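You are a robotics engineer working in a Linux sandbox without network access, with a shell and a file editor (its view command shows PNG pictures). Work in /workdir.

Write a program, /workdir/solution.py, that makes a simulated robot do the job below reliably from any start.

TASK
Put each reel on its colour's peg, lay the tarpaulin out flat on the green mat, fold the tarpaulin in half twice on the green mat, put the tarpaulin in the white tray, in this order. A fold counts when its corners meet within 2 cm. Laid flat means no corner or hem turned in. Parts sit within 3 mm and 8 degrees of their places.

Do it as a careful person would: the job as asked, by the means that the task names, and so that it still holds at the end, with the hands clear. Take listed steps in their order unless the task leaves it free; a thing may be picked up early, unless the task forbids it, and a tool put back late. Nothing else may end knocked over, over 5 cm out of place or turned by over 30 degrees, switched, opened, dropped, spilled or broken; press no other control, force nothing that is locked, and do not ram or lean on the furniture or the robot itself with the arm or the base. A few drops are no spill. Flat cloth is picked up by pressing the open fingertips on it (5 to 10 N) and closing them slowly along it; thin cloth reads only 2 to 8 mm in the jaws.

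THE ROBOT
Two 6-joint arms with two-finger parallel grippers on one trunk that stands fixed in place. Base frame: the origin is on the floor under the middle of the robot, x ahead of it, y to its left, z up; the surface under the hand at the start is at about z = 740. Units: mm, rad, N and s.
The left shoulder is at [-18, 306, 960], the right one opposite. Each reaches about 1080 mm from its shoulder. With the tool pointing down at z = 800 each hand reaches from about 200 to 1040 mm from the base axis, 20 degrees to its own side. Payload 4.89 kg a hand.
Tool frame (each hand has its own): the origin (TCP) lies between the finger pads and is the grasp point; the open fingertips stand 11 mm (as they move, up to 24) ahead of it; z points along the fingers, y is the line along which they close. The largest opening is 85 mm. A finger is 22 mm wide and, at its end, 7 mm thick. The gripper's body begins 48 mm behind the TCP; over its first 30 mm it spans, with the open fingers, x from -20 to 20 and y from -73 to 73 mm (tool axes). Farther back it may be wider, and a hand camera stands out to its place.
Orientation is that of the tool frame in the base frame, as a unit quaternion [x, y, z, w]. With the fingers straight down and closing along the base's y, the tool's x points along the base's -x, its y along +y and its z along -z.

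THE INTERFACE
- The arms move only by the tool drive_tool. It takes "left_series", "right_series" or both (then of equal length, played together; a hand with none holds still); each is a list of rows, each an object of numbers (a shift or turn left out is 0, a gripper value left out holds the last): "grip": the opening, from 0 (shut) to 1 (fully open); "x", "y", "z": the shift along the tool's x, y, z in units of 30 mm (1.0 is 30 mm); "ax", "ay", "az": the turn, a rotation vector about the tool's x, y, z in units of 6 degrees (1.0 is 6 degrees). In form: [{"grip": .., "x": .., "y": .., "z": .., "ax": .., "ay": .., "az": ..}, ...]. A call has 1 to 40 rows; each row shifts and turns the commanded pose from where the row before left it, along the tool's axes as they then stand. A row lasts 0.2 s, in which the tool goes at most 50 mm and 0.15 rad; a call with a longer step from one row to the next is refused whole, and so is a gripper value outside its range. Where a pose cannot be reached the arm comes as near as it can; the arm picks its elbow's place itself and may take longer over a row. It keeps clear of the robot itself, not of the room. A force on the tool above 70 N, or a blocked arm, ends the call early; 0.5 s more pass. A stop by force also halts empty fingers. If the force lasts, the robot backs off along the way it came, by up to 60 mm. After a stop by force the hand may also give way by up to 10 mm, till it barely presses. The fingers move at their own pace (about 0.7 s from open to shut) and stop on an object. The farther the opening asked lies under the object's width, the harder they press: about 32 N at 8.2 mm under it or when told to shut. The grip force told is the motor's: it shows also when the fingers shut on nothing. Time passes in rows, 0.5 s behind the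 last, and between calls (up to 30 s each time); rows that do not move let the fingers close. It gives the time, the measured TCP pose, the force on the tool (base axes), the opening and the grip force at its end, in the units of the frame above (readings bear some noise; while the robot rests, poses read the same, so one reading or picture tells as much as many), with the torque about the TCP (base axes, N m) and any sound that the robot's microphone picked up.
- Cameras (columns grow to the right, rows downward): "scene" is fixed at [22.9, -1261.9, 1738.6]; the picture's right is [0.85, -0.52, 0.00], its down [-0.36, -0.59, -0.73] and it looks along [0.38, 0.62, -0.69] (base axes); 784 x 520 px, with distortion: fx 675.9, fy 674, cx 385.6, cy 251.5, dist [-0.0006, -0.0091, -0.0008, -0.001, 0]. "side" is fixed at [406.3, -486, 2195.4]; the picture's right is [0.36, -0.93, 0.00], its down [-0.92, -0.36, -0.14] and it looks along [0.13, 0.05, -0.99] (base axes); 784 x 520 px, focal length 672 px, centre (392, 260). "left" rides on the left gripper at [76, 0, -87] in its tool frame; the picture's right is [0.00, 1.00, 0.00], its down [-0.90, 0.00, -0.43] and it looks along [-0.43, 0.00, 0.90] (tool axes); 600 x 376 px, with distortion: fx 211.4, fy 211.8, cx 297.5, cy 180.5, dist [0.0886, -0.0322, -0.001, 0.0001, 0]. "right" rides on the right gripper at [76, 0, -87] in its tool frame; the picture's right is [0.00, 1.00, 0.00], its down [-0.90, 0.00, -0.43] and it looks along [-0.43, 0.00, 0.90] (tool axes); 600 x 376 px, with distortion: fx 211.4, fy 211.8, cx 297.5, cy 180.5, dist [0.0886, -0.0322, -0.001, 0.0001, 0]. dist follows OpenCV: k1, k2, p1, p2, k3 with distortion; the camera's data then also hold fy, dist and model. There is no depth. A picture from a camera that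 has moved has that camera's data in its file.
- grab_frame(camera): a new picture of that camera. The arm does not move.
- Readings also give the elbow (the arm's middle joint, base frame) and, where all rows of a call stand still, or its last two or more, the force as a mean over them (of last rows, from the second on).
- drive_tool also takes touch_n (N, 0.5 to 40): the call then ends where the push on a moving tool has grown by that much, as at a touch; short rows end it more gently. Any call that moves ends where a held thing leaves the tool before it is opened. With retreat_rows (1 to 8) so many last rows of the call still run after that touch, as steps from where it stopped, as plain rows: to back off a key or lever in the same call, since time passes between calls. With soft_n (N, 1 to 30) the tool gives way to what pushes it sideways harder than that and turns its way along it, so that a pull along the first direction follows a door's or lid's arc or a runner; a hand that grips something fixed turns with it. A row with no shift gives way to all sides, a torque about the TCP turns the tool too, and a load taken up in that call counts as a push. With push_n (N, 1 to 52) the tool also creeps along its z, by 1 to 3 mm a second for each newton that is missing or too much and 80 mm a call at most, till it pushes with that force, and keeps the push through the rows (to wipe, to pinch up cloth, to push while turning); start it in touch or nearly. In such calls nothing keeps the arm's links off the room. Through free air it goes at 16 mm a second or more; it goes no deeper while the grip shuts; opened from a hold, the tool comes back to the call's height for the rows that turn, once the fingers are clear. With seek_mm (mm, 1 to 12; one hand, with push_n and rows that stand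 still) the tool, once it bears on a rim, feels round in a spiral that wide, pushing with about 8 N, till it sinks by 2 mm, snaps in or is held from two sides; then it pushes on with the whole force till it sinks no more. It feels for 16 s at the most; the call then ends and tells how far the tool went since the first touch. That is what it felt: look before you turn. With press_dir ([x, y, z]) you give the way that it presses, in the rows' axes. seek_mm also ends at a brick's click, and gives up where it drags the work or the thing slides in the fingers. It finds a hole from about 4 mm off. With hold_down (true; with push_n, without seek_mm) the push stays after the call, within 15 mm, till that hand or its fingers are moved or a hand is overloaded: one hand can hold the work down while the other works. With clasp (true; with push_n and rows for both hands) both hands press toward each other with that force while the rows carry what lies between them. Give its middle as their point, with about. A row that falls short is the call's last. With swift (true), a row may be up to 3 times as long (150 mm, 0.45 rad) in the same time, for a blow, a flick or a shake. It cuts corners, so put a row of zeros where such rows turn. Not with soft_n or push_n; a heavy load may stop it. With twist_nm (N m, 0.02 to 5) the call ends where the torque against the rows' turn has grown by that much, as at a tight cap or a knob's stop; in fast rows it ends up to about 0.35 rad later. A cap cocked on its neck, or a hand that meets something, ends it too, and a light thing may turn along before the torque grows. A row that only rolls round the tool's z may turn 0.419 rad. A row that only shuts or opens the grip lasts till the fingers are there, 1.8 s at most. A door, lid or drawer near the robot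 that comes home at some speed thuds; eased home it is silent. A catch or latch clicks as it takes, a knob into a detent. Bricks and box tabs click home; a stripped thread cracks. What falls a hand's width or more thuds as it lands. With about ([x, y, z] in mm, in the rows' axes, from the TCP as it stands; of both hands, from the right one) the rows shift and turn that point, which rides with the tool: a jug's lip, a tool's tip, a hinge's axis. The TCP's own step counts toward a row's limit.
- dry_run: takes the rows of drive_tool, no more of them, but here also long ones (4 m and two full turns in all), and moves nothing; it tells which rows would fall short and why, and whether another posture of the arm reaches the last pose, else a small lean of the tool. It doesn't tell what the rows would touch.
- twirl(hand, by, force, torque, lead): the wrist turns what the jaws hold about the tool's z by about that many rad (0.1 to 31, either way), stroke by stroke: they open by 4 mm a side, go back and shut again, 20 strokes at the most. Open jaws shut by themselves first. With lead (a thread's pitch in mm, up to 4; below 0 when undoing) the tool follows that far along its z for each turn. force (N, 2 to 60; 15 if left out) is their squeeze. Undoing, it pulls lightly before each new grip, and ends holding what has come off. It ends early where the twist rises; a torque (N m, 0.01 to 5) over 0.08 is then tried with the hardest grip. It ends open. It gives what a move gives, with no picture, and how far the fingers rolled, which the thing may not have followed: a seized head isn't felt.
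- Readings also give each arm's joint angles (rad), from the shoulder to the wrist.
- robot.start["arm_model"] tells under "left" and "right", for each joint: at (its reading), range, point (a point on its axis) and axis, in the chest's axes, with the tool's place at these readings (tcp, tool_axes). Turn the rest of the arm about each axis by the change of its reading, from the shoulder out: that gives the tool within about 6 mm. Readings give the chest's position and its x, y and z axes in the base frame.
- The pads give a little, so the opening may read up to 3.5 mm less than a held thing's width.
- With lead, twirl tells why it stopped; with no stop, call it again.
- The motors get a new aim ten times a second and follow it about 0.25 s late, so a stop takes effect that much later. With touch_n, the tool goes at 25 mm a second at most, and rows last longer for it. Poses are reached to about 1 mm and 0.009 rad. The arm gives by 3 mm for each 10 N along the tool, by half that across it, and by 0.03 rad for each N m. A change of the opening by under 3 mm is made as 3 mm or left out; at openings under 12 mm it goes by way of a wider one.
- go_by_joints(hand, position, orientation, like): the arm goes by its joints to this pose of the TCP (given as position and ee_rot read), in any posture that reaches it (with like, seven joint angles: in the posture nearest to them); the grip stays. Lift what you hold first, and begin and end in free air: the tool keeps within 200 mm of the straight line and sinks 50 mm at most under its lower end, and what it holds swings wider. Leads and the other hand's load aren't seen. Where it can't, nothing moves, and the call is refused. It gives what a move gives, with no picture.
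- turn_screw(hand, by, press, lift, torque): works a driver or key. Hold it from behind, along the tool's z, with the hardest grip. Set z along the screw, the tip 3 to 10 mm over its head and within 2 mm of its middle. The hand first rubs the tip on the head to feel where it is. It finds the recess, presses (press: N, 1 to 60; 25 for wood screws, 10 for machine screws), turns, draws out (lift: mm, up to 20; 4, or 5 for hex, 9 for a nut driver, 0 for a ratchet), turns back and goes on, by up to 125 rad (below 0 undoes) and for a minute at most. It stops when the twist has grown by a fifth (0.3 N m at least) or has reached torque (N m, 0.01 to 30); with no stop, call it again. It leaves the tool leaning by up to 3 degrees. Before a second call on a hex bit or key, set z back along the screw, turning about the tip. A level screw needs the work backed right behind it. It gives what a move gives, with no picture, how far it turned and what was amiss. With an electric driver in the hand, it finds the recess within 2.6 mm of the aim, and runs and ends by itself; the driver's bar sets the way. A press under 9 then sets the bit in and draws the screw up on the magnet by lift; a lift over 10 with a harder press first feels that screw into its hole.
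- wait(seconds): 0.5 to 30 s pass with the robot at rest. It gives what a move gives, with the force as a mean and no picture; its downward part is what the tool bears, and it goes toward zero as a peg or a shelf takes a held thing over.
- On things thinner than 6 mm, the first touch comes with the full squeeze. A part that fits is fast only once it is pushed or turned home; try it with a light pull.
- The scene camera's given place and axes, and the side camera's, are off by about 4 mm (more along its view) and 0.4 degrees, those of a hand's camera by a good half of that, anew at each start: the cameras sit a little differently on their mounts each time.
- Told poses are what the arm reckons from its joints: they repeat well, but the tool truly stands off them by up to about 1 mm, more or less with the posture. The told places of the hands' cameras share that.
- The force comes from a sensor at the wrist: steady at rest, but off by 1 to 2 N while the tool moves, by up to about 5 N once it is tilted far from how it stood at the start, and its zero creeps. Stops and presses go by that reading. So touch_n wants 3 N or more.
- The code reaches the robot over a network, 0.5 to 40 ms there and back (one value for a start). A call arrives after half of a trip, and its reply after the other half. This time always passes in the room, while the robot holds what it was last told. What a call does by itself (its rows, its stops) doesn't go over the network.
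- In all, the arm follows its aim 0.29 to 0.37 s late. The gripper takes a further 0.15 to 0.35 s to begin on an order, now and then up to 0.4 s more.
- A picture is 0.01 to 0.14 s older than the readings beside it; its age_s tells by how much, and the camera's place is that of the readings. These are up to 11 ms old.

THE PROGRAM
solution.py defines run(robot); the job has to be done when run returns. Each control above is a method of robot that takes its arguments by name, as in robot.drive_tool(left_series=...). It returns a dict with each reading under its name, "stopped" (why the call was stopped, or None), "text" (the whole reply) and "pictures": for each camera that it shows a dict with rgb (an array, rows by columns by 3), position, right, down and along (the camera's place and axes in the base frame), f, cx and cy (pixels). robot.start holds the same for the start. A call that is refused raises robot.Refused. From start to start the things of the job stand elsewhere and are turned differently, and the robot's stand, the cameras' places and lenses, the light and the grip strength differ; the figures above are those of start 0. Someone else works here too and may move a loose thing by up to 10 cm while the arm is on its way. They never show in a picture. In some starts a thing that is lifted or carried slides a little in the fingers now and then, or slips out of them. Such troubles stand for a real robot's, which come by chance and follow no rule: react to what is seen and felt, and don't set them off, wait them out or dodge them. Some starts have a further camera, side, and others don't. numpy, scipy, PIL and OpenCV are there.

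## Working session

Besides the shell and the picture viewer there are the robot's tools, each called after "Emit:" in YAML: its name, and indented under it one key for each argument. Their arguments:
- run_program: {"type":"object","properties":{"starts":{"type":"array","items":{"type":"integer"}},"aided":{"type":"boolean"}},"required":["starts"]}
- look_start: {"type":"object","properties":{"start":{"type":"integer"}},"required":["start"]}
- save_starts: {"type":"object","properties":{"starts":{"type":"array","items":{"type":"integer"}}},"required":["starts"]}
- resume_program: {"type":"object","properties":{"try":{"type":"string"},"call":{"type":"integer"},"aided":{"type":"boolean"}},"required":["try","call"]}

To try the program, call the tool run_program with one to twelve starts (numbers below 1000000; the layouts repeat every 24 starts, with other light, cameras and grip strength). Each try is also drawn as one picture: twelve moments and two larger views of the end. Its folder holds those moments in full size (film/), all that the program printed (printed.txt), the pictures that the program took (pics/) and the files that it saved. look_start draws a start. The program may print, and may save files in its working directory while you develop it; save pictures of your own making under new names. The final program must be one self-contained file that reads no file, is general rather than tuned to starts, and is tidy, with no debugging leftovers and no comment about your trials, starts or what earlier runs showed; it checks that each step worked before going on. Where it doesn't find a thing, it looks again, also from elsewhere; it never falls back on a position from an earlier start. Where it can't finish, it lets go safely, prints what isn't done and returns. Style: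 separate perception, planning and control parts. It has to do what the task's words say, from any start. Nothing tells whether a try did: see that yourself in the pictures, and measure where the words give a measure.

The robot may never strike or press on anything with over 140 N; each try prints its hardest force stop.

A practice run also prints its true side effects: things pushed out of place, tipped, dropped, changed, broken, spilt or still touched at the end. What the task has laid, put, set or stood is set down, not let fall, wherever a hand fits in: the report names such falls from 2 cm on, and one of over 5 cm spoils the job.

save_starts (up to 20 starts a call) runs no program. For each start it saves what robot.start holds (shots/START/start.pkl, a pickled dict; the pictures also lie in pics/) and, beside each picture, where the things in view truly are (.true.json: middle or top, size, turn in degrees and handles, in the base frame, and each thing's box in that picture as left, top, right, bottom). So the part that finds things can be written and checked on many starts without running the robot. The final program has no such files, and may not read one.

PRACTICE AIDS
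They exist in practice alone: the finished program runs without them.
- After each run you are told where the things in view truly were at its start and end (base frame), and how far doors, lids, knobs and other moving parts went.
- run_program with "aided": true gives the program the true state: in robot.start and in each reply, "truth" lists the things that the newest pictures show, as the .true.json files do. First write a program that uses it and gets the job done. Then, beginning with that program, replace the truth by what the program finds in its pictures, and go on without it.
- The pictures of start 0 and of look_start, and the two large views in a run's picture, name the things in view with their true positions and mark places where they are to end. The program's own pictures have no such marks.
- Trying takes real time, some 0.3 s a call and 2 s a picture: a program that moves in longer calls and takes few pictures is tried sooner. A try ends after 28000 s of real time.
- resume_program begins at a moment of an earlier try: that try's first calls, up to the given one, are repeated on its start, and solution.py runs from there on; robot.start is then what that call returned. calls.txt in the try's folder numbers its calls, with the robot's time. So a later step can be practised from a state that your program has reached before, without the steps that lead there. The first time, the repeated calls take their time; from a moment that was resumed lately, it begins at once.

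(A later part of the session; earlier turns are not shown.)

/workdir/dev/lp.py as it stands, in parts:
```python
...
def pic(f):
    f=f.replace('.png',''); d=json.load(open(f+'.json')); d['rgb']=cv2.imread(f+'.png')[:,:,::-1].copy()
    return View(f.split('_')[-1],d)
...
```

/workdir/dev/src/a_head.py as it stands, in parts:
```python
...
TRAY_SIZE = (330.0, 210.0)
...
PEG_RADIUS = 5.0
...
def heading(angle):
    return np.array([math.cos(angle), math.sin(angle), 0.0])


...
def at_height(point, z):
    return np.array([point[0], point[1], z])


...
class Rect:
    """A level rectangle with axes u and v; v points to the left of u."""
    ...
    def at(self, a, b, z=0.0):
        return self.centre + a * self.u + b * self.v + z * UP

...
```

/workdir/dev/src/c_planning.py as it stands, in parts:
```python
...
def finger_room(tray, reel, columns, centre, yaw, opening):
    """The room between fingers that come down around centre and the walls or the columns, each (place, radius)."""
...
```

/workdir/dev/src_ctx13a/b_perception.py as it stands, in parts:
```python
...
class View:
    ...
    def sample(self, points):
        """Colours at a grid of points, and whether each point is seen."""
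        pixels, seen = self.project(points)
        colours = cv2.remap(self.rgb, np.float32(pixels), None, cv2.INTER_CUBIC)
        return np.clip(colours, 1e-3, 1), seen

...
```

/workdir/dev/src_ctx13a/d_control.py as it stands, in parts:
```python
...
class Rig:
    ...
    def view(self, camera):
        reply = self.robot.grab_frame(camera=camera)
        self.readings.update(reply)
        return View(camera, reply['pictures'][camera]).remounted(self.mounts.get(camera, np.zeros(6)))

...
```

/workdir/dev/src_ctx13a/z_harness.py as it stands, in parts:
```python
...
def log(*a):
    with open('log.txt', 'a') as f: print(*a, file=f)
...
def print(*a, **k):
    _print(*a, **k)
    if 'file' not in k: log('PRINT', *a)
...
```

Emit:
run_program:
  starts: [0,4,5,8,10,13]
  aided: true

```text
start 0: the program ran to its end; ended at 201 s after 129 calls; force stops 0; side effects: none; picture: runs/057_start0/film.png
truly, at the start (base frame, mm): red strap reel middle [610.0, -623.0, 755.0], turned -151.0 degrees; yellow strap reel middle [541.0, -532.0, 755.0], turned -167.0 degrees; green strap reel middle [606.0, -323.0, 755.0], turned -153.0 degrees; black strap reel middle [485.0, -445.0, 755.0], turned 73.0 degrees; tarpaulin middle [882.0, -227.0, 741.0], its own corners [[1109.0, -261.0, 745.0], [856.0, -9.0, 743.0], [664.0, -189.0, 745.0], [917.0, -445.0, 741.0]], 100% lying open; green mat top [636.0, -438.0, 742.0], turned -135.0 degrees; white tray top [430.0, -706.0, 745.0], turned -135.0 degrees; white tray middle [403.0, -679.0, 758.0], turned -135.0 degrees; bearing packet middle [308.0, -810.0, 749.0], turned -141.0 degrees; spare servo middle [232.0, -733.0, 750.0], turned -127.0 degrees; spares box left side middle [231.0, -849.0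, 741.0], turned to -0.0 degrees (shut 90.0, open 0.0); spares box left back ear middle [293.0, -912.0, 741.0], turned to 0.0 degrees (shut 90.0, open 0.0); spares box left front ear middle [168.0, -786.0, 741.0], turned to -0.0 degrees (shut 90.0, open 0.0)
truly, at the end (base frame, mm): red strap reel middle [610.0, -623.0, 755.0], turned -151.0 degrees; yellow strap reel middle [541.0, -532.0, 755.0], turned -167.0 degrees; green strap reel middle [606.0, -323.0, 755.0], turned -153.0 degrees; black strap reel middle [370.0, -528.0, 758.0], turned -121.0 degrees; tarpaulin middle [882.0, -227.0, 741.0], its own corners [[1109.0, -261.0, 745.0], [856.0, -9.0, 743.0], [664.0, -189.0, 745.0], [917.0, -445.0, 741.0]], 100% lying open; green mat top [636.0, -438.0, 742.0], turned -135.0 degrees; white tray top [436.0, -719.0, 745.0], turned -136.0 degrees; white tray middle [409.0, -692.0, 758.0], turned -136.0 degrees; spare servo middle [232.0, -733.0, 750.0], turned -127.0 degrees; bearing packet middle [308.0, -810.0, 749.0], turned -141.0 degrees
truly, parts that move: spares box left side turns from 90 (shut) to 0 (open) degrees: -0 at the start, -0 to -0 on the way, -0 at the end; spares box left back ear turns from 90 (shut) to 0 (open) degrees: 0 at the start, 0 to 0 on the way, 0 at the end; spares box left front ear turns from 90 (shut) to 0 (open) degrees: -0 at the start, -0 to -0 on the way, -0 at the end; spares box inner wall turns from 90 (shut) to 0 (open) degrees: -0 at the start, -0 to -0 on the way, -0 at the end; spares box wall top turns from 90 (shut) to 0 (open) degrees: -0 at the start, -0 to -0 on the way, -0 at the end; spares box front wall turns from 90 (shut) to 0 (open) degrees: -0 at the start, -0 to -0 on the way, -0 at the end; spares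 box left lid wing turns from 90 (shut) to 0 (open) degrees: 0 at the start, 0 to 0 on the way, 0 at the end
The black reel: the fingers cannot get round it.
The black reel: the fingers cannot get round it.
The black reel: the fingers cannot get round it.
The black reel: the fingers cannot get round it.
The black reel: the fingers cannot get round it.
The black reel: the fingers cannot get round it.
The black reel: the fingers cannot get round it.
The black reel: the fingers cannot get round it.
The black reel: the fingers cannot get round it.

start 4: the program ran to its end; ended at 208 s after 130 calls; force stops 0; side effects: none; picture: runs/057_start4/film.png
truly, at the start (base frame, mm): red strap reel middle [800.0, 205.0, 755.0], turned 14.0 degrees; yellow strap reel middle [726.0, 212.0, 755.0], turned -153.0 degrees; green strap reel middle [841.0, 105.0, 755.0], turned 78.0 degrees; black strap reel middle [631.0, 281.0, 755.0], turned 128.0 degrees; tarpaulin middle [714.0, 602.0, 741.0], its own corners [[901.0, 741.0, 738.0], [541.0, 741.0, 739.0], [532.0, 471.0, 744.0], [893.0, 472.0, 743.0]], 100% lying open; green mat top [710.0, 290.0, 742.0], turned -90.0 degrees; white tray top [753.0, -45.0, 745.0], turned -90.0 degrees; white tray middle [715.0, -45.0, 758.0], turned -90.0 degrees; spare servo middle [632.0, -205.0, 750.0], turned -82.0 degrees; bearing packet middle [740.0, -205.0, 749.0], turned -96.0 degrees; spares box left front ear middle [625.0, -287.0, 741.0], turned to -0.0 degrees (shut 90.0, open 0.0); spares box left side middle [714.0, -287.0, 741.0], turned to -0.0 degrees (shut 90.0, open 0.0); spares box left back ear middle [802.0, -287.0, 741.0], turned to 0.0 degrees (shut 90.0, open 0.0); spares box front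 wall middle [625.0, -400.0, 741.0], turned to -0.0 degrees (shut 90.0, open 0.0); spares box wall top middle [595.0, -400.0, 741.0], turned to -0.0 degrees (shut 90.0, open 0.0); spares box inner wall middle [566.0, -400.0, 741.0], turned to -0.0 degrees (shut 90.0, open 0.0)
truly, at the end (base frame, mm): red strap reel middle [800.0, 205.0, 755.0], turned 14.0 degrees; yellow strap reel middle [726.0, 212.0, 755.0], turned -153.0 degrees; green strap reel middle [841.0, 105.0, 755.0], turned 78.0 degrees; black strap reel middle [573.0, -131.0, 758.0], turned 134.0 degrees; tarpaulin middle [714.0, 602.0, 741.0], its own corners [[901.0, 741.0, 738.0], [541.0, 741.0, 739.0], [532.0, 471.0, 744.0], [893.0, 472.0, 743.0]], 100% lying open; green mat top [710.0, 290.0, 742.0], turned -90.0 degrees; white tray top [755.0, -45.0, 745.0], turned -90.0 degrees; spare servo middle [632.0, -205.0, 750.0], turned -82.0 degrees; spares box left front ear middle [625.0, -287.0, 741.0], turned to -0.0 degrees (shut 90.0, open 0.0); spares box inner wall middle [566.0, -400.0, 741.0], turned to -0.0 degrees (shut 90.0, open 0.0); spares box wall top middle [595.0, -400.0, 741.0], turned to -0.0 degrees (shut 90.0, open 0.0); spares box front wall middle [625.0, -400.0, 741.0], turned to -0.0 degrees (shut 90.0, open 0.0); spares box left side middle [714.0, -287.0, 741.0], turned to -0.0 degrees (shut 90.0, open 0.0); bearing packet middle [740.0, -205.0, 749.0], turned -96.0 degrees
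truly, parts that move: spares box left front ear turns from 90 (shut) to 0 (open) degrees: -0 at the start, -0 to -0 on the way, -0 at the end; spares box left side turns from 90 (shut) to 0 (open) degrees: -0 at the start, -0 to -0 on the way, -0 at the end; spares box left back ear turns from 90 (shut) to 0 (open) degrees: 0 at the start, 0 to 0 on the way, 0 at the end; spares box front wall turns from 90 (shut) to 0 (open) degrees: -0 at the start, -0 to -0 on the way, -0 at the end; spares box wall top turns from 90 (shut) to 0 (open) degrees: -0 at the start, -0 to -0 on the way, -0 at the end; spares box inner wall turns from 90 (shut) to 0 (open) degrees: -0 at the start, -0 to -0 on the way, -0 at the end; spares box left lid wing turns from 90 (shut) to 0 (open) degrees: 0 at the start, 0 to 0 on the way, 0 at the end
The black reel: the fingers cannot get round it.
The black reel: the fingers cannot get round it.
The black reel: the fingers cannot get round it.
The black reel: the fingers cannot get round it.
The black reel: the fingers cannot get round it.
The black reel: the fingers cannot get round it.
The black reel: the fingers cannot get round it.
The black reel: the fingers cannot get round it.
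The black reel: the fingers cannot get round it.
The black reel: the fingers cannot get round it.
The black reel: the fingers cannot get round it.

start 5: the program ran to its end; ended at 346 s after 207 calls; force stops 0; side effects: none; picture: runs/057_start5/film.png
truly, at the start (base frame, mm): red strap reel middle [605.0, 229.0, 755.0], turned 138.0 degrees; yellow strap reel middle [571.0, 157.0, 755.0], turned -148.0 degrees; green strap reel middle [695.0, 210.0, 755.0], turned -138.0 degrees; black strap reel middle [743.0, 138.0, 755.0], turned 52.0 degrees; tarpaulin middle [664.0, 613.0, 741.0], its own corners [[843.0, 749.0, 758.0], [490.0, 748.0, 739.0], [485.0, 478.0, 744.0], [846.0, 488.0, 742.0]], 100% lying open; green mat top [660.0, 290.0, 742.0], turned -90.0 degrees; white tray top [703.0, -45.0, 745.0], turned -90.0 degrees; white tray middle [665.0, -45.0, 758.0], turned -90.0 degrees; spare servo middle [582.0, -205.0, 750.0], turned -82.0 degrees; bearing packet middle [690.0, -205.0, 749.0], turned -96.0 degrees; spares box left front ear middle [575.0, -287.0, 741.0], turned to -0.0 degrees (shut 90.0, open 0.0); spares box left side middle [664.0, -287.0, 741.0], turned to -0.0 degrees (shut 90.0, open 0.0)
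truly, at the end (base frame, mm): red strap reel middle [605.0, 229.0, 755.0], turned 138.0 degrees; yellow strap reel middle [571.0, 157.0, 755.0], turned -148.0 degrees; green strap reel middle [558.0, 38.0, 759.0], turned -166.0 degrees; black strap reel middle [541.0, -119.0, 758.0], turned 121.0 degrees; tarpaulin middle [664.0, 613.0, 741.0], its own corners [[843.0, 749.0, 758.0], [490.0, 748.0, 739.0], [485.0, 478.0, 744.0], [846.0, 488.0, 742.0]], 100% lying open; green mat top [660.0, 290.0, 742.0], turned -90.0 degrees; white tray top [703.0, -45.0, 745.0], turned -90.0 degrees; spares box inner wall middle [516.0, -400.0, 741.0], turned to -0.0 degrees (shut 90.0, open 0.0); spares box wall top middle [545.0, -400.0, 741.0], turned to -0.0 degrees (shut 90.0, open 0.0); spares box front wall middle [575.0, -400.0, 741.0], turned to -0.0 degrees (shut 90.0, open 0.0); spares box left front ear middle [575.0, -287.0, 741.0], turned to -0.0 degrees (shut 90.0, open 0.0); spares box right front ear middle [575.0, -513.0, 741.0], turned to -0.0 degrees (shut 90.0, open 0.0); spare servo middle [582.0, -205.0, 750.0], turned -82.0 degrees; spares box middle [664.0, -400.0, 741.0], turned -90.0 degrees; spares box left side middle [664.0, -287.0, 741.0], turned to -0.0 degrees (shut 90.0, open 0.0); spares box right side middle [664.0, -513.0, 741.0], turned to -0.0 degrees (shut 90.0, open 0.0)
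truly, parts that move: spares box left front ear turns from 90 (shut) to 0 (open) degrees: -0 at the start, -0 to -0 on the way, -0 at the end; spares box left side turns from 90 (shut) to 0 (open) degrees: -0 at the start, -0 to -0 on the way, -0 at the end; spares box inner wall turns from 90 (shut) to 0 (open) degrees: -0 at the start, -0 to -0 on the way, -0 at the end; spares box wall top turns from 90 (shut) to 0 (open) degrees: -0 at the start, -0 to -0 on the way, -0 at the end; spares box front wall turns from 90 (shut) to 0 (open) degrees: -0 at the start, -0 to -0 on the way, -0 at the end; spares box left back ear turns from 90 (shut) to 0 (open) degrees: 0 at the start, 0 to 0 on the way, 0 at the end; spares box left lid wing turns from 90 (shut) to 0 (open) degrees: 0 at the start, 0 to 0 on the way, 0 at the end; spares box right front ear turns from 90 (shut) to 0 (open) degrees: -0 at the start, -0 to -0 on the way, -0 at the end
The green reel: the fingers cannot get round it.
The green reel: the fingers cannot get round it.
The green reel: the fingers cannot get round it.
The green reel: the fingers cannot get round it.
The green reel: the fingers cannot get round it.
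The green reel: the fingers cannot get round it.
The green reel: the fingers cannot get round it.
The green reel: the fingers cannot get round it.
The green reel: the fingers cannot get round it.
The green reel: the fingers cannot get round it.
The green reel: the fingers cannot get round it.

start 8: the program ran to its end; ended at 341 s after 193 calls; force stops 0; side effects: none; picture: runs/057_start8/film.png
truly, at the start (base frame, mm): red strap reel middle [565.0, 50.0, 755.0], turned -35.0 degrees; yellow strap reel middle [624.0, 30.0, 755.0], turned 26.0 degrees; green strap reel middle [508.0, 64.0, 755.0], turned -41.0 degrees; black strap reel middle [523.0, 129.0, 755.0], turned -4.0 degrees; tarpaulin middle [512.0, 474.0, 741.0], its own corners [[688.0, 596.0, 727.0], [359.0, 597.0, 713.0], [326.0, 350.0, 738.0], [687.0, 342.0, 744.0]], 98% lying open; green mat top [560.0, 140.0, 742.0], turned -90.0 degrees; white tray top [603.0, -195.0, 745.0], turned -90.0 degrees; white tray middle [565.0, -195.0, 758.0], turned -90.0 degrees; bearing packet middle [590.0, -355.0, 749.0], turned -96.0 degrees; spare servo middle [483.0, -354.0, 750.0], turned -82.0 degrees
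truly, at the end (base frame, mm): red strap reel middle [565.0, 50.0, 755.0], turned -35.0 degrees; yellow strap reel middle [624.0, 30.0, 755.0], turned 26.0 degrees; green strap reel middle [508.0, 64.0, 755.0], turned -41.0 degrees; black strap reel middle [448.0, -276.0, 758.0], turned -18.0 degrees; tarpaulin middle [512.0, 474.0, 741.0], its own corners [[688.0, 596.0, 727.0], [359.0, 597.0, 713.0], [326.0, 350.0, 738.0], [687.0, 342.0, 744.0]], 98% lying open; green mat top [560.0, 140.0, 742.0], turned -90.0 degrees; white tray top [627.0, -189.0, 745.0], turned -88.0 degrees; spare servo middle [483.0, -354.0, 750.0], turned -82.0 degrees; white tray middle [589.0, -190.0, 758.0], turned -88.0 degrees; bearing packet middle [590.0, -355.0, 749.0], turned -96.0 degrees; spares box left front ear middle [475.0, -437.0, 741.0], turned to -0.0 degrees (shut 90.0, open 0.0); spares box left side middle [564.0, -437.0, 741.0], turned to -0.0 degrees (shut 90.0, open 0.0)
truly, parts that move: spares box left front ear turns from 90 (shut) to 0 (open) degrees: -0 at the start, -0 to -0 on the way, -0 at the end; spares box left side turns from 90 (shut) to 0 (open) degrees: -0 at the start, -0 to -0 on the way, -0 at the end; spares box inner wall turns from 90 (shut) to 0 (open) degrees: -0 at the start, -0 to -0 on the way, -0 at the end; spares box wall top turns from 90 (shut) to 0 (open) degrees: -0 at the start, -0 to -0 on the way, -0 at the end; spares box front wall turns from 90 (shut) to 0 (open) degrees: -0 at the start, -0 to -0 on the way, -0 at the end; spares box left back ear turns from 90 (shut) to 0 (open) degrees: 0 at the start, 0 to 0 on the way, 0 at the end; spares box left lid wing turns from 90 (shut) to 0 (open) degrees: 0 at the start, 0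 to 0 on the way, 0 at the end; spares box right front ear turns from 90 (shut) to 0 (open) degrees: -0 at the start, -0 to -0 on the way, -0 at the end
The black reel: the fingertips did not come to bear on anything.
The black reel: the fingertips did not come to bear on anything.
The black reel: it is no longer where it was seen.
The black reel: the fingertips did not come to bear on anything.
The black reel: it is no longer where it was seen.
The black reel: the fingertips did not come to bear on anything.
The black reel: the fingertips did not come to bear on anything.
The black reel: it is no longer where it was seen.

start 10: the program ran to its end; ended at 216 s after 126 calls; force stops 0; side effects: none; picture: runs/057_start10/film.png
truly, at the start (base frame, mm): red strap reel middle [689.0, 93.0, 755.0], turned 13.0 degrees; yellow strap reel middle [779.0, 223.0, 755.0], turned -94.0 degrees; green strap reel middle [794.0, 128.0, 755.0], turned 144.0 degrees; black strap reel middle [714.0, 148.0, 755.0], turned -67.0 degrees; tarpaulin middle [719.0, 521.0, 741.0], its own corners [[893.0, 642.0, 715.0], [558.0, 648.0, 764.0], [538.0, 392.0, 745.0], [899.0, 396.0, 743.0]], 98% lying open; green mat top [710.0, 190.0, 742.0], turned -90.0 degrees; white tray top [753.0, -145.0, 745.0], turned -90.0 degrees; white tray middle [715.0, -145.0, 758.0], turned -90.0 degrees; spare servo middle [632.0, -305.0, 750.0], turned -82.0 degrees
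truly, at the end (base frame, mm): red strap reel middle [689.0, 93.0, 755.0], turned 13.0 degrees; yellow strap reel middle [779.0, 223.0, 755.0], turned -94.0 degrees; green strap reel middle [794.0, 128.0, 755.0], turned 144.0 degrees; black strap reel middle [573.0, -61.0, 758.0], turned 23.0 degrees; tarpaulin middle [719.0, 521.0, 741.0], its own corners [[893.0, 642.0, 715.0], [558.0, 648.0, 764.0], [538.0, 392.0, 745.0], [899.0, 396.0, 743.0]], 98% lying open; green mat top [710.0, 190.0, 742.0], turned -90.0 degrees; white tray top [756.0, -147.0, 745.0], turned -90.0 degrees; spare servo middle [632.0, -305.0, 750.0], turned -82.0 degrees; spares box left front ear middle [625.0, -387.0, 741.0], turned to -0.0 degrees (shut 90.0, open 0.0); white tray middle [718.0, -147.0, 758.0], turned -90.0 degrees
truly, parts that move: spares box left front ear turns from 90 (shut) to 0 (open) degrees: -0 at the start, -0 to -0 on the way, -0 at the end; spares box left side turns from 90 (shut) to 0 (open) degrees: -0 at the start, -0 to -0 on the way, -0 at the end; spares box inner wall turns from 90 (shut) to 0 (open) degrees: -0 at the start, -0 to -0 on the way, -0 at the end; spares box wall top turns from 90 (shut) to 0 (open) degrees: -0 at the start, -0 to -0 on the way, -0 at the end; spares box front wall turns from 90 (shut) to 0 (open) degrees: -0 at the start, -0 to -0 on the way, -0 at the end; spares box left back ear turns from 90 (shut) to 0 (open) degrees: 0 at the start, 0 to 0 on the way, 0 at the end; spares box left lid wing turns from 90 (shut) to 0 (open) degrees: 0 at the start, 0 to 0 on the way, 0 at the end; spares box right side turns from 90 (shut) to 0 (open) degrees: -0 at the start, -0 to -0 on the way, -0 at the end
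The black reel: the fingers cannot get round it.
The black reel: the fingers cannot get round it.
The black reel: the fingers cannot get round it.
The black reel: the fingers cannot get round it.
The black reel: the fingers cannot get round it.
The black reel: the fingers cannot get round it.
The black reel: the fingers cannot get round it.
The black reel: the fingers cannot get round it.
The black reel: the fingers cannot get round it.
The black reel: the fingers cannot get round it.
The black reel: the fingers cannot get round it.

start 13: the program ran to its end; ended at 235 s after 144 calls; force stops 0; side effects: none; picture: runs/057_start13/film.png
truly, at the start (base frame, mm): red strap reel middle [660.0, 205.0, 755.0], turned 90.0 degrees; yellow strap reel middle [652.0, 109.0, 755.0], turned -106.0 degrees; green strap reel middle [771.0, 179.0, 755.0], turned -19.0 degrees; black strap reel middle [606.0, 184.0, 755.0], turned 129.0 degrees; tarpaulin middle [683.0, 506.0, 741.0], its own corners [[875.0, 639.0, 739.0], [516.0, 649.0, 744.0], [497.0, 382.0, 744.0], [857.0, 369.0, 741.0]], 100% lying open; green mat top [660.0, 190.0, 742.0], turned -90.0 degrees; white tray top [703.0, -145.0, 745.0], turned -90.0 degrees; white tray middle [665.0, -145.0, 758.0], turned -90.0 degrees; spare servo middle [582.0, -305.0, 750.0], turned -82.0 degrees; bearing packet middle [690.0, -305.0, 749.0], turned -96.0 degrees; spares box left front ear middle [575.0, -387.0, 741.0], turned to -0.0 degrees (shut 90.0, open 0.0)
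truly, at the end (base frame, mm): red strap reel middle [660.0, 205.0, 755.0], turned 90.0 degrees; yellow strap reel middle [652.0, 109.0, 755.0], turned -106.0 degrees; green strap reel middle [771.0, 179.0, 755.0], turned -19.0 degrees; black strap reel middle [524.0, -60.0, 758.0], turned -29.0 degrees; tarpaulin middle [683.0, 506.0, 741.0], its own corners [[875.0, 639.0, 739.0], [516.0, 649.0, 744.0], [497.0, 382.0, 744.0], [857.0, 369.0, 741.0]], 100% lying open; green mat top [660.0, 190.0, 742.0], turned -90.0 degrees; white tray top [706.0, -146.0, 745.0], turned -90.0 degrees; spare servo middle [582.0, -305.0, 750.0], turned -82.0 degrees; white tray middle [668.0, -146.0, 758.0], turned -90.0 degrees; spares box left front ear middle [575.0, -387.0, 741.0], turned to -0.0 degrees (shut 90.0, open 0.0); bearing packet middle [690.0, -305.0, 749.0], turned -96.0 degrees
truly, parts that move: spares box left front ear turns from 90 (shut) to 0 (open) degrees: -0 at the start, -0 to -0 on the way, -0 at the end; spares box left side turns from 90 (shut) to 0 (open) degrees: -0 at the start, -0 to -0 on the way, -0 at the end; spares box inner wall turns from 90 (shut) to 0 (open) degrees: -0 at the start, -0 to -0 on the way, -0 at the end; spares box wall top turns from 90 (shut) to 0 (open) degrees: -0 at the start, -0 to -0 on the way, -0 at the end; spares box front wall turns from 90 (shut) to 0 (open) degrees: -0 at the start, -0 to -0 on the way, -0 at the end; spares box left back ear turns from 90 (shut) to 0 (open) degrees: 0 at the start, 0 to 0 on the way, 0 at the end; spares box left lid wing turns from 90 (shut) to 0 (open) degrees: 0 at the start, 0 to 0 on the way, 0 at the end; spares box right side turns from 90 (shut) to 0 (open) degrees: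 -0 at the start, -0 to -0 on the way, -0 at the end
The black reel: the fingertips did not come to bear on anything.
The black reel: the fingertips did not come to bear on anything.
The black reel: the fingertips did not come to bear on anything.
The black reel: the fingertips did not come to bear on anything.
The black reel: the fingers cannot get round it.
The black reel: the fingers cannot get round it.
The black reel: the fingers cannot get round it.
The black reel: the fingers cannot get round it.
The black reel: the fingers cannot get round it.
The black reel: the fingers cannot get round it.
The black reel: the fingers cannot get round it.
The black reel: the fingers cannot get round it.
The black reel: the fingers cannot get round it.
```

```bash
cd /workdir; for s in 4 8; do grep -v -i "dry" runs/057_start$s/log.txt | cut -c1-170 | sed -n '/^DROP black/,$p' | head -42; done
```

```text
DROP black -143 -86 False (array([-142.7,  -84.8]), 758.0) call 33
  #34 t66.8 r72 12 rows {} ('l', [689.9, 158.5, 1124.8], [-1.4, 0.4, -0.9], 85.1) 
  #35 grab left
  #36 t69.5 r75 9 rows {} ('r', [631.4, -99.2, 824.8], [0.2, -0.1, 0.8], 85.1) 
  #37 grab right
LOCAL black [-146.4  -85.9] 3 False [572.0, -130.0, 758.0]
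RESCUE black [[ 568.5 -130. ] 3.0 [29. 29.]] False
SLIDE {'left': (array([ 565.7, -113.3]), array([ 565.7, -101.3]))} [[ 568.5 -118. ] 3.0 [29. 29.]]
  #38 t72.3 r80 9 rows {} ('r', [417.9, -219.8, 1039.7], [-0.3, -0.2, 0.1], 85.1) 
  #39 t75.4 r83 12 rows {} ('l', [565.1, -114.0, 875.2], [-0.1, 1.1, -0.3], 0.0) 
  #40 t76.6 r85 3 rows {} ('l', [565.7, -113.6, 816.2], [-1.5, 0.4, -0.6], 0.0) 
  #41 t78.0 r86 4 rows {'push_n': 5.0} ('l', [566.3, -117.2, 811.1], [-1.0, 0.9, -0.6], 0.0) 
  #42 t79.4 r88 4 rows {'push_n': 5.0} ('l', [565.9, -121.7, 805.1], [-1.0, 1.1, -0.5], 0.0) 
  #43 t80.9 r90 4 rows {'push_n': 5.0} ('l', [565.7, -125.6, 799.7], [-0.3, 0.6, -0.7], 0.0) 
  #44 t82.3 r92 4 rows {'push_n': 5.0} ('l', [565.6, -128.7, 795.4], [-2.2, 2.6, 3.9], 0.0) 
PRESS 0.0 5.0 {'l': (array([-2.2,  2.6,  3.9]), array([189.,   9., -10.]), np.float64(33.4), -402)}
  #45 t83.3 r94 2 rows {'push_n': 5.0} ('l', [565.7, -107.3, 797.1], [-5.2, -2.8, 17.9], 0.0) 
  #46 t84.3 r95 2 rows {} ('l', [566.2, -105.7, 814.2], [-1.1, 0.5, -1.7], 0.0) 
NUDGE black True [-146.4  -85.9] tray [[715.  -44.2] -0.0 [330. 210.]] [753.0, -45.0, 745.0]
  #47 t85.2 r96 1 rows {} ('l', [566.1, -105.7, 824.2], [-0.7, 0.6, -0.9], 0.0) ('r', [418.1, -219.7, 1040.0], [0.1, -0.3, 0.3], 85.1) 
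  #48 t88.8 r99 15 rows {} ('l', [344.0, 124.7, 1039.3], [0.2, 0.9, -1.0], 85.1) 
  #49 t91.2 r102 9 rows {} ('r', [634.6, -79.3, 827.1], [-0.7, 0.0, 0.1], 85.1) 
  #50 grab right
LOCAL black [-146.3  -86. ] 87 False [571.0, -130.0, 758.0]
RESCUE black [[ 568.5 -130. ] 87.0 [29. 29.]] False
SLIDE {'left': (array([ 585.2, -132.9]), array([ 597.2, -132.9]))} [[ 580.5 -130. ] 87.0 [29. 29.]]
  #51 t94.0 r106 9 rows {} ('r', [412.2, -212.4, 1038.8], [0.0, 0.3, 0.0], 85.1) 
  #52 t97.6 r110 15 rows {} ('l', [584.8, -133.4, 874.2], [-1.5, 0.5, 0.0], 0.0) 
  #53 t98.9 r112 3 rows {} ('l', [585.2, -132.5, 816.8], [-1.3, 0.5, -0.2], 0.0) 
  #54 t100.3 r113 4 rows {'push_n': 5.0} ('l', [579.8, -132.5, 809.2], [-1.6, 0.6, 0.7], 0.0) 
  #55 t101.7 r115 4 rows {'push_n': 5.0} ('l', [574.3, -132.7, 801.3], [-1.1, 0.7, 0.2], 0.0) 
  #56 t103.1 r117 4 rows {'push_n': 5.0} ('l', [570.2, -132.6, 795.0], [-0.5, -0.2, 4.3], 0.0) 
PRESS 0.0 5.0 {'l': (array([-0.5, -0.2,  4.3]), array([ 180., -117.,  -31.]), np.float64(33.0), 400)}
  #57 t104.2 r119 2 rows {'push_n': 5.0} ('l', [586.5, -134.8, 795.4], [-18.6, -0.8, 22.5], 0.0) 
  #58 t105.2 r120 2 rows {} ('l', [591.8, -132.3, 815.6], [-2.0, 0.6, -0.8], 0.0) 
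NUDGE black True [-146.3  -86. ] tray [[714.9 -44.2] -0.0 [330. 210.]] [755.0, -45.0, 745.0]
  #59 t106.0 r121 1 rows {} ('l', [591.9, -132.1, 824.4], [-1.8, 0.2, -1.3], 0.0) ('r', [412.5, -212.4, 1038.8], [-0.3, -0.2, -0.3], 85.1) 
  #60 t109.7 r125 15 rows {} ('l', [346.1, 125.3, 1040.5], [-0.2, 0.1, -0.5], 84.8) 
  #61 t112.2 r127 9 rows {} ('r', [647.0, -93.1, 825.3], [0.2, 0.2, 0.2], 85.1) 
  #62 grab right
LOCAL black [-145.6  -87.1] 87 False [573.0, -132.0, 758.0]
RESCUE black [[ 571.5 -131. ] 87.0 [29. 29.]] False
DROP black -143 -84 False (array([-143.1,  -83.7]), 758.0) call 33
  #34 t66.9 r75 12 rows {} ('l', [548.2, 7.8, 1125.1], [0.1, 0.9, 0.1], 84.9) 
  #35 grab left
  #36 t69.6 r79 9 rows {} ('r', [486.7, -257.9, 825.0], [0.2, 0.3, -0.7], 85.2) 
  #37 grab right
LOCAL black [-146.7  -85.8] 0 False [423.0, -279.0, 758.0]
RESCUE black [[ 418.9 -281.7] 0.0 [29. 29.]] False
SLIDE {'left': (array([ 416.1, -265. ]), array([ 416.1, -253. ]))} [[ 418.9 -269.7] 0.0 [29. 29.]]
  #38 t72.5 r84 9 rows {} ('r', [470.8, -395.1, 1040.7], [-0.5, 0.1, -0.7], 85.2) 
  #39 t75.6 r88 12 rows {} ('l', [415.1, -263.2, 872.5], [0.1, 0.9, 0.1], 0.0) 
  #40 t77.0 r91 3 rows {} ('l', [416.6, -265.1, 816.8], [-0.8, 1.1, -0.2], 0.0) 
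  #41 t78.5 r93 4 rows {'push_n': 5.0} ('l', [416.5, -268.2, 811.4], [-0.4, 1.6, 0.3], 0.0) 
  #42 t79.9 r95 4 rows {'push_n': 5.0} ('l', [416.3, -270.5, 809.3], [-0.4, 1.5, -0.2], 0.0) 
  #43 t81.4 r97 4 rows {'push_n': 5.0} ('l', [415.9, -272.7, 805.9], [-0.6, 1.0, 0.4], 0.0) 
  #44 t82.9 r99 4 rows {'push_n': 5.0} ('l', [416.3, -274.2, 802.8], [-0.2, 1.6, 0.1], 0.0) 
  #45 t84.4 r101 4 rows {'push_n': 5.0} ('l', [416.0, -276.6, 799.8], [-0.3, 1.0, -0.3], 0.0) 
PRINT The black reel: the fingertips did not come to bear on anything.
  #46 t85.3 r102 1 rows {} ('l', [416.1, -276.2, 824.1], [-0.4, 1.0, -0.3], 0.0) ('r', [470.9, -394.9, 1040.6], [0.1, 0.6, -0.7], 85.2) 
  #47 t88.5 r105 12 rows {} ('l', [548.9, 6.5, 1124.5], [0.2, 0.2, 0.0], 85.2) 
  #48 grab left
  #49 t91.3 r109 9 rows {} ('r', [490.1, -254.7, 826.3], [0.0, 1.2, -0.2], 85.2) 
  #50 grab right
LOCAL black [-146.3  -85.6] 0 False [423.0, -279.0, 758.0]
RESCUE black [[ 419.3 -281.4] 0.0 [29. 29.]] False
SLIDE {'left': (array([ 436.1, -284.2]), array([ 448.1, -284.2]))} [[ 431.3 -281.4] 0.0 [29. 29.]]
  #51 t94.2 r114 9 rows {} ('r', [459.5, -514.3, 1041.0], [0.1, 1.1, -0.2], 85.2) 
  #52 t97.3 r117 12 rows {} ('l', [435.4, -284.4, 873.3], [-0.2, 1.8, -0.1], 0.0) 
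  #53 t98.6 r119 3 rows {} ('l', [436.8, -284.2, 817.0], [-0.4, 0.7, -0.3], 0.0) 
  #54 t100.0 r120 4 rows {'push_n': 5.0} ('l', [431.4, -284.2, 810.1], [-0.3, 0.8, -0.3], 0.0) 
  #55 t101.5 r123 4 rows {'push_n': 5.0} ('l', [426.0, -284.1, 802.6], [0.0, 1.2, -0.3], 0.0) 
  #56 t103.0 r124 4 rows {'push_n': 5.0} ('l', [422.1, -283.9, 796.6], [0.6, 0.6, 3.7], 0.0) 
PRESS 0.0 5.0 {'l': (array([0.6, 0.6, 3.7]), array([141., 156.,  47.]), np.float64(34.6), 398)}
  #57 t104.1 r126 2 rows {'push_n': 5.0} ('l', [439.6, -286.1, 794.2], [-13.4, 1.2, 13.0], 0.0) 
  #58 t105.2 r128 2 rows {} ('l', [443.1, -284.4, 818.9], [0.3, 1.1, -0.5], 0.0) 
NUDGE black True [-146.3  -85.6] tray [[ 565.4 -195.6] 0.1 [330. 210.]] [608.0, -194.0, 745.0]
  #59 t108.9 r131 15 rows {} ('l', [256.0, 59.5, 1040.5], [0.3, 0.1, -0.4], 84.9) 
  #60 t111.4 r134 9 rows {} ('r', [502.4, -254.2, 826.4], [0.1, 0.5, -0.7], 85.2) 
  #61 grab right
LOCAL black [-145.   -86.2] 0 False [431.0, -281.0, 758.0]
RESCUE black [[ 425.3 -282.4] 0.0 [29. 29.]] False
SLIDE {'left': (array([ 422.4, -265.7]), array([ 422.4, -253.7]))} [[ 425.3 -270.4] 0.0 [29. 29.]]
  #62 t114.3 r139 9 rows {} ('r', [469.1, -396.6, 1039.0], [0.7, 1.4, -0.9], 85.2) 
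```

```bash
cd /workdir; ls runs/057_start4/pics | head -40; cat dev/mont.py; sed -n '/^def find_circle/,/^def reel_is_seated/p' dev/src/b_perception.py
```

```text
000_left.json
000_left.png
000_right.json
000_right.png
000_scene.json
000_scene.png
000_side.json
000_side.png
004_left.json
004_left.png
007_right.json
007_right.png
009_right.json
009_right.png
012_right.json
012_right.png
014_right.json
014_right.png
018_left.json
018_left.png
021_left.json
021_left.png
023_left.json
023_left.png
026_left.json
026_left.png
029_left.json
029_left.png
043_scene.json
043_scene.png
045_left.json
045_left.png
048_right.json
048_right.png
064_right.json
064_right.png
080_right.json
080_right.png
097_right.json
097_right.png
#!/usr/bin/env python3
import sys,glob,os,cv2,numpy as np
# mont.py run cols width idx... (indices into the sorted picture list, negative from the end)
d=glob.glob(f'/workdir/runs/{sys.argv[1]}*')[0]; cols=int(sys.argv[2]); w=int(sys.argv[3])
fs=sorted(glob.glob(d+'/pics/*.png'),key=lambda f:int(os.path.basename(f).split('_')[0]))
ims=[]
for i in sys.argv[4:]:
    f=next((g for g in fs if int(os.path.basename(g).split('_')[0])==int(i[1:])),None) if i[0]=='n' else fs[int(i)]; im=cv2.imread(f)
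    if os.environ.get('C'): x,y,a,b=map(int,os.environ['C'].split(',')); im=im[y:b,x:a]
    h=ims[0].shape[0] if ims else int(w*im.shape[0]/im.shape[1])
    im=cv2.resize(im,(w,h),interpolation=cv2.INTER_CUBIC); cv2.putText(im,os.path.basename(f)[:-4],(4,14),0,0.45,(0,0,255),1); ims.append(im)
while len(ims)%cols: ims.append(ims[0]*0)
cv2.imwrite('/workdir/dev/o.jpg',np.vstack([np.hstack(ims[i:i+cols]) for i in range(0,len(ims),cols)]),[1,90])
def find_circle(view, guess, radius):
    """Centre and rim pixels of a level circle that lies within a few mm of guess, or None.

    More of a reel's rim has to show than of a disc's, for a reel on its side looks nearly round too.
    """
    angles = np.linspace(0, 2 * math.pi, 72, endpoint=False)
    spokes = np.array([heading(angle) for angle in angles])
    centre = guess
    for slack in (6.0, 2.5):
        radii = np.arange(radius - slack, radius + slack, 0.1)
        points = centre + spokes[:, None] * radii[None, :, None]
        colours, seen = view.sample(points)
        edges = np.linalg.norm(gaussian_filter1d(colours, 6, axis=1, order=1, mode='nearest'), axis=-1)
        rim = points[np.arange(len(angles)), edges.argmax(1)][seen.all(1)]
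        if len(rim) < 50:
            return None
        fit = least_squares(lambda c, rim=rim: np.linalg.norm(rim[:, :2] - c[:2], axis=1) - c[2],
                            [*centre[:2], radius], loss='cauchy', f_scale=0.3)
        centre = at_height(fit.x, guess[2])
    on_rim = abs(fit.fun) < 0.7
    if on_rim.sum() < (53 if radius == REEL_RADIUS else 42) or abs(fit.x[2] - radius) > 1.3:
        return None
    return centre, view.project(rim[on_rim])[0]


def find_round_top(view, guess, colour, radius, reach):
    """Like find_circle, for a round face of this colour within reach of guess."""
    patches = round_patches(view, Rect(guess, 0.0, (2 * reach + 60,) * 2), colour, guess[2])
    circles = (find_circle(view, patch.centre, radius) for patch in patches if apart(patch.centre, guess) < reach)
    return max(filter(None, circles), key=lambda circle: len(circle[1]), default=None)


def find_near_pegs(view, pegs, seated):
    """Exact places of those of the pegs whose disc, or seated reel, shows from close by."""
    found = {}
    for colour, peg in pegs.items():
        height, radius = (REEL_HEIGHT, REEL_RADIUS) if colour in seated else (0.0, DISC_RADIUS)
        top = find_round_top(view, at_height(peg, TRAY_FLOOR_Z + height), colour, radius, 20)
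        if top:
            found[colour] = at_height(top[0], TRAY_FLOOR_Z)
    return found


def find_near_reel(view, guess, colour, pegs, seated):
    """The square that a reel right under the camera covers, or None, and whether the reel stands upright."""
    top = find_round_top(view, guess, colour, REEL_RADIUS, 20)
    if not top or apart(top[0], pegs[colour]) < 12:
        square = find_fallen_reel(view, guess, colour, pegs, seated)
        top = square and find_circle(view, at_height(square.centre, guess[2] + 1), REEL_RADIUS)
        if not top:
            return square, False
    return Rect(top[0], 0.0, (2 * REEL_RADIUS,) * 2), True


def fit_mount(sightings):
    """The camera's error on its mount that makes views of the same discs agree, and the discs' places.

    Each sighting is (view, colour, rough centre, rim pixels). Returns None if they are too few or disagree.
    """
    if len({id(sighting[0]) for sighting in sightings}) < 3:
        return None
    rough = {colour: centre[:2] for _, colour, centre, _ in sightings}
    colours = list(rough)

    def misfit(x):
        centres = dict(zip(colours, x[7:].reshape(-1, 2)))
        rims = [np.linalg.norm(view.remounted(x[:6]).on_plane(pixels, TRAY_FLOOR_Z)[:, :2] - centres[colour], axis=1)
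                - x[6] for view, colour, _, pixels in sightings]
        return np.concatenate(rims + [x[:3] / 2, x[3:6] / 4])

    x = least_squares(misfit, np.concatenate([np.zeros(6), [DISC_RADIUS], *rough.values()])).x
    if np.std(misfit(x)) > 0.8:
        return None
    return x[:6], {colour: at_height(centre, TRAY_FLOOR_Z) for colour, centre in zip(colours, x[7:].reshape(-1, 2))}


def reel_is_seated(view, peg, colour):
```

```bash
cd /workdir; C=230,110,370,250 python3 dev/mont.py 057_start4 3 420 n48 n64 n80; sed -n '/^def find_fallen_reel/,/^def find_circle/p' dev/src/b_perception.py; cat dev/lp.py
```

```text
def find_fallen_reel(view, guess, colour, pegs, seated):
    """The square that a reel on its side shows from above, or None; pegs may hide a part of it."""
    top = TopView(view, Rect(guess, 0.0, (110, 110)), MAT_Z + REEL_RADIUS + 4)
    hidden = top.columns(peg_columns(pegs[colour], 1.5) + [(peg, PEG_RADIUS, PEG_TOP_Z) for peg in pegs.values()]
                         + [(pegs[name], REEL_RADIUS, TRAY_FLOOR_Z + REEL_HEIGHT) for name in seated])
    cells = np.stack(np.meshgrid(*[np.arange(-28.0, 29)] * 2, [0.0], indexing='ij'), -1)[:, :, 0]
    fits = []
    for shade, angle in itertools.product(shades(colour), np.radians(np.arange(0, 90, 3))):
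        own = cv2.morphologyEx(np.uint8(top.mask(shade)), cv2.MORPH_CLOSE, np.ones((5, 5))) * 2.0 - 1
        outside = np.abs(Rect((0, 0), angle, (0, 0)).local(cells)).max(-1) - (REEL_RADIUS + REEL_HEIGHT / 2) / 2
        square = np.clip(-outside, -1, 1) * (outside < 4)
        votes = np.where(hidden, 0.0, own)
        score = (cv2.filter2D(votes, -1, np.maximum(square, 0))
                 + cv2.filter2D(np.maximum(votes, 0), -1, 2 * np.minimum(square, 0)))
        best = np.unravel_index(score.argmax(), score.shape)
        fits.append((score[best], top.points[best], angle))
    score, centre, angle = max(fits, key=lambda fit: fit[0])
    return Rect(centre, angle, (2 * REEL_RADIUS,) * 2) if score > 170 else None


def find_circle(view, guess, radius):
import sys,pickle,json,glob,time,os
exec(''.join(open(f).read() for f in sorted(glob.glob('/workdir/dev/src/[a-e]_*.py'))))
np.set_printoptions(precision=2,suppress=True,linewidth=200)
def pic(f):
    f=f.replace('.png',''); d=json.load(open(f+'.json')); d['rgb']=cv2.imread(f+'.png')[:,:,::-1].copy()
    return View(f.split('_')[-1],d)
def show(ims,cols=None,name='dev/o.jpg'):
    ims=[np.uint8(np.clip(i if i.ndim==3 else np.repeat(i[...,None],3,2),0,1)*255)[:,:,::-1] for i in map(np.float32,ims)]
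    h=max(i.shape[0] for i in ims); w=max(i.shape[1] for i in ims)
    ims=[cv2.copyMakeBorder(i,0,h-i.shape[0]+2,0,w-i.shape[1]+2,0) for i in ims]; cols=cols or len(ims)
    while len(ims)%cols: ims.append(np.zeros_like(ims[0]))
    cv2.imwrite('/workdir/'+name,np.vstack([np.hstack(ims[i:i+cols]) for i in range(0,len(ims),cols)]),[1,92])
```

View /workdir/dev/o.jpg

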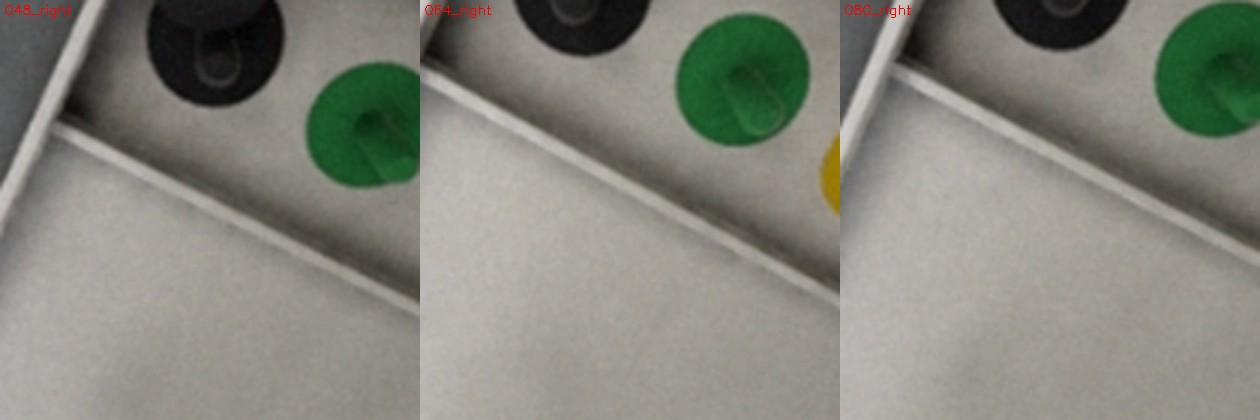

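```bash
cd /workdir; C=240,30,360,150 python3 dev/mont.py 057_start4 3 400 n48 n64 n80
```

```text
(no output)
```

View /workdir/dev/o.jpg

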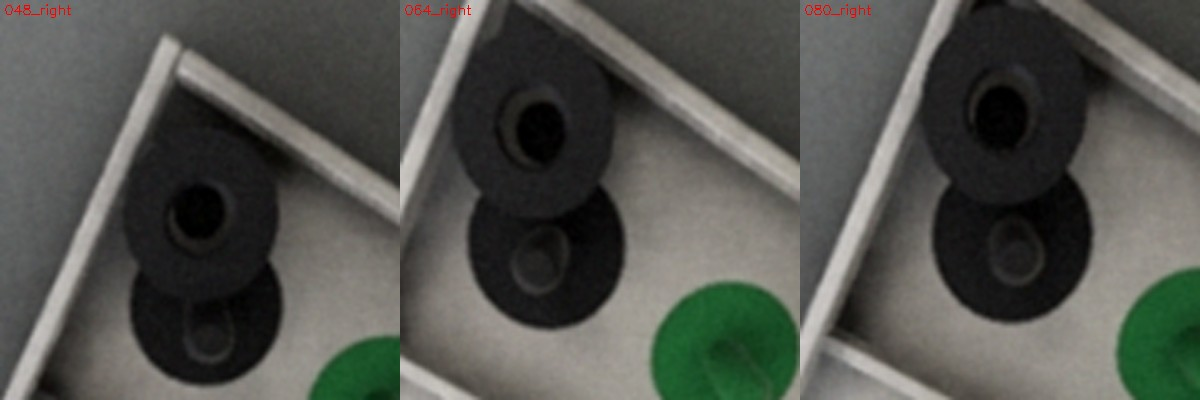

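```bash
cd /workdir; cat > /tmp/t1.py <<'EOF'
exec(open('dev/lp.py').read())
def fc(view, guess, radius, mode):
    angles = np.linspace(0, 2 * math.pi, 72, endpoint=False)
    spokes = np.array([heading(angle) for angle in angles])
    centre = guess
    for slack in mode[1]:
        radii = np.arange(radius - slack, radius + slack, 0.1)
        points = centre + spokes[:, None] * radii[None, :, None]
        colours, seen = view.sample(points)
        if mode[0]: colours=np.log(colours+mode[0])
        edges = np.linalg.norm(gaussian_filter1d(colours, 6, axis=1, order=1, mode='nearest'), axis=-1)
        rim = points[np.arange(len(angles)), edges.argmax(1)][seen.all(1)]
        fit = least_squares(lambda c, rim=rim: np.linalg.norm(rim[:, :2] - c[:2], axis=1) - c[2],
                            [*centre[:2], radius], loss='cauchy', f_scale=0.3)
        centre = at_height(fit.x, guess[2])
    return fit.x, (abs(fit.fun)<0.7).sum()
for f,g in (('runs/057_start4/pics/048_right',(568.5,-130)),('runs/057_start4/pics/064_right',(568.5,-130)),('runs/057_start4/pics/080_right',(571.5,-131))):
    v=pic(f); print(f, v.sample(np.array([[*g,769.]]))[0])
    for mode in ((0,(6,2.5)),(0.02,(6,2.5)),(0,(6,2.5,1.5)),(0.02,(6,2.5,1.5))):
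        print('  ',mode,*fc(v,np.array([*g,769.]),14.5,mode))
T=Rect((0,0),0,TRAY_SIZE); tray=type('T',(),{'outline':T})
cols=[(T.at(-125,b),PEG_RADIUS) for b in (-73.5,-24.5,24.5,73.5)]
for p in ((-142.7,-84.8),(-145.6,85.8),(-146.5,86.5),(-67,86.3),(146,86)):
    r=Rect(p,0,(29,29)); o=[]
    for yaw,shift,op in itertools.product(np.radians(range(0,180,15)),np.linspace(-9,9,7),(44,35,33)):
        o.append((round(finger_room(tray,r,cols,r.centre+shift*heading(yaw),yaw,op),1),round(math.degrees(yaw)),shift,op))
    print(p,sorted(o)[::-1][:6])
EOF
python3 /tmp/t1.py
```

```text
Traceback (most recent call last):
  File "/tmp/t1.py", line 18, in <module>
    v=pic(f); print(f, v.sample(np.array([[*g,769.]]))[0])
                       ~~~~~~~~^^^^^^^^^^^^^^^^^^^^^^^
  File "<string>", line 223, in sample
cv2.error: OpenCV(4.12.0) /io/opencv/modules/imgproc/src/imgwarp.cpp:1821: error: (-215:Assertion failed) ((map1.type() == CV_32FC2 || map1.type() == CV_16SC2) && map2.empty()) || (map1.type() == CV_32FC1 && map2.type() == CV_32FC1) in function 'remap'
```

```bash
cd /workdir; sed -i 's/np.array(\[\[\*g,769.\]\])/np.array([[[*g,769.]]])/' /tmp/t1.py; python3 /tmp/t1.py
```

```text
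runs/057_start4/pics/048_right [[[0. 0. 0.]]]
   (0, (6, 2.5)) [ 570.68 -129.3    16.13] 50
   (0.02, (6, 2.5)) [ 572.74 -129.63   14.96] 45
   (0, (6, 2.5, 1.5)) [ 570.8  -129.66   15.11] 48
   (0.02, (6, 2.5, 1.5)) [ 572.81 -129.13   14.71] 62
runs/057_start4/pics/064_right [[[0.   0.   0.01]]]
   (0, (6, 2.5)) [ 569.91 -129.25   15.3 ] 47
   (0.02, (6, 2.5)) [ 570.68 -129.04   14.72] 48
   (0, (6, 2.5, 1.5)) [ 570.04 -129.24   15.1 ] 62
   (0.02, (6, 2.5, 1.5)) [ 570.68 -129.02   14.71] 65
runs/057_start4/pics/080_right [[[0.01 0.   0.  ]]]
   (0, (6, 2.5)) [ 573.42 -130.76   14.68] 52
   (0.02, (6, 2.5)) [ 572.89 -130.61   15.1 ] 48
   (0, (6, 2.5, 1.5)) [ 573.49 -130.75   14.63] 62
   (0.02, (6, 2.5, 1.5)) [ 573.5  -130.67   14.62] 58
(-142.7, -84.8) [(np.float64(-2.5), 45, np.float64(9.0), 33), (np.float64(-3.2), 45, np.float64(9.0), 35), (np.float64(-3.9), 60, np.float64(9.0), 33), (np.float64(-4.7), 45, np.float64(6.0), 33), (np.float64(-4.8), 60, np.float64(9.0), 35), (np.float64(-5.4), 60, np.float64(6.0), 33)]
(-145.6, 85.8) [(np.float64(-3.5), 135, np.float64(-9.0), 33), (np.float64(-4.2), 135, np.float64(-9.0), 35), (np.float64(-5.7), 135, np.float64(-6.0), 33), (np.float64(-6.4), 135, np.float64(-6.0), 35), (np.float64(-6.8), 120, np.float64(-9.0), 33), (np.float64(-7.0), 150, np.float64(-9.0), 33)]
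(-146.5, 86.5) [(np.float64(-4.2), 135, np.float64(-9.0), 33), (np.float64(-4.9), 135, np.float64(-9.0), 35), (np.float64(-6.4), 135, np.float64(-6.0), 33), (np.float64(-7.1), 135, np.float64(-6.0), 35), (np.float64(-7.7), 150, np.float64(-9.0), 33), (np.float64(-7.7), 120, np.float64(-9.0), 33)]
(-67, 86.3) [(np.float64(-4.0), 135, np.float64(-9.0), 33), (np.float64(-4.7), 135, np.float64(-9.0), 35), (np.float64(-5.2), 120, np.float64(-9.0), 33), (np.float64(-6.1), 120, np.float64(-9.0), 35), (np.float64(-6.2), 135, np.float64(-6.0), 33), (np.float64(-6.7), 120, np.float64(-6.0), 33)]
(146, 86) [(np.float64(-3.7), 45, np.float64(-9.0), 33), (np.float64(-4.4), 45, np.float64(-9.0), 35), (np.float64(-5.9), 45, np.float64(-6.0), 33), (np.float64(-6.6), 45, np.float64(-6.0), 35), (np.float64(-7.2), 60, np.float64(-9.0), 33), (np.float64(-7.2), 30, np.float64(-9.0), 33)]
```

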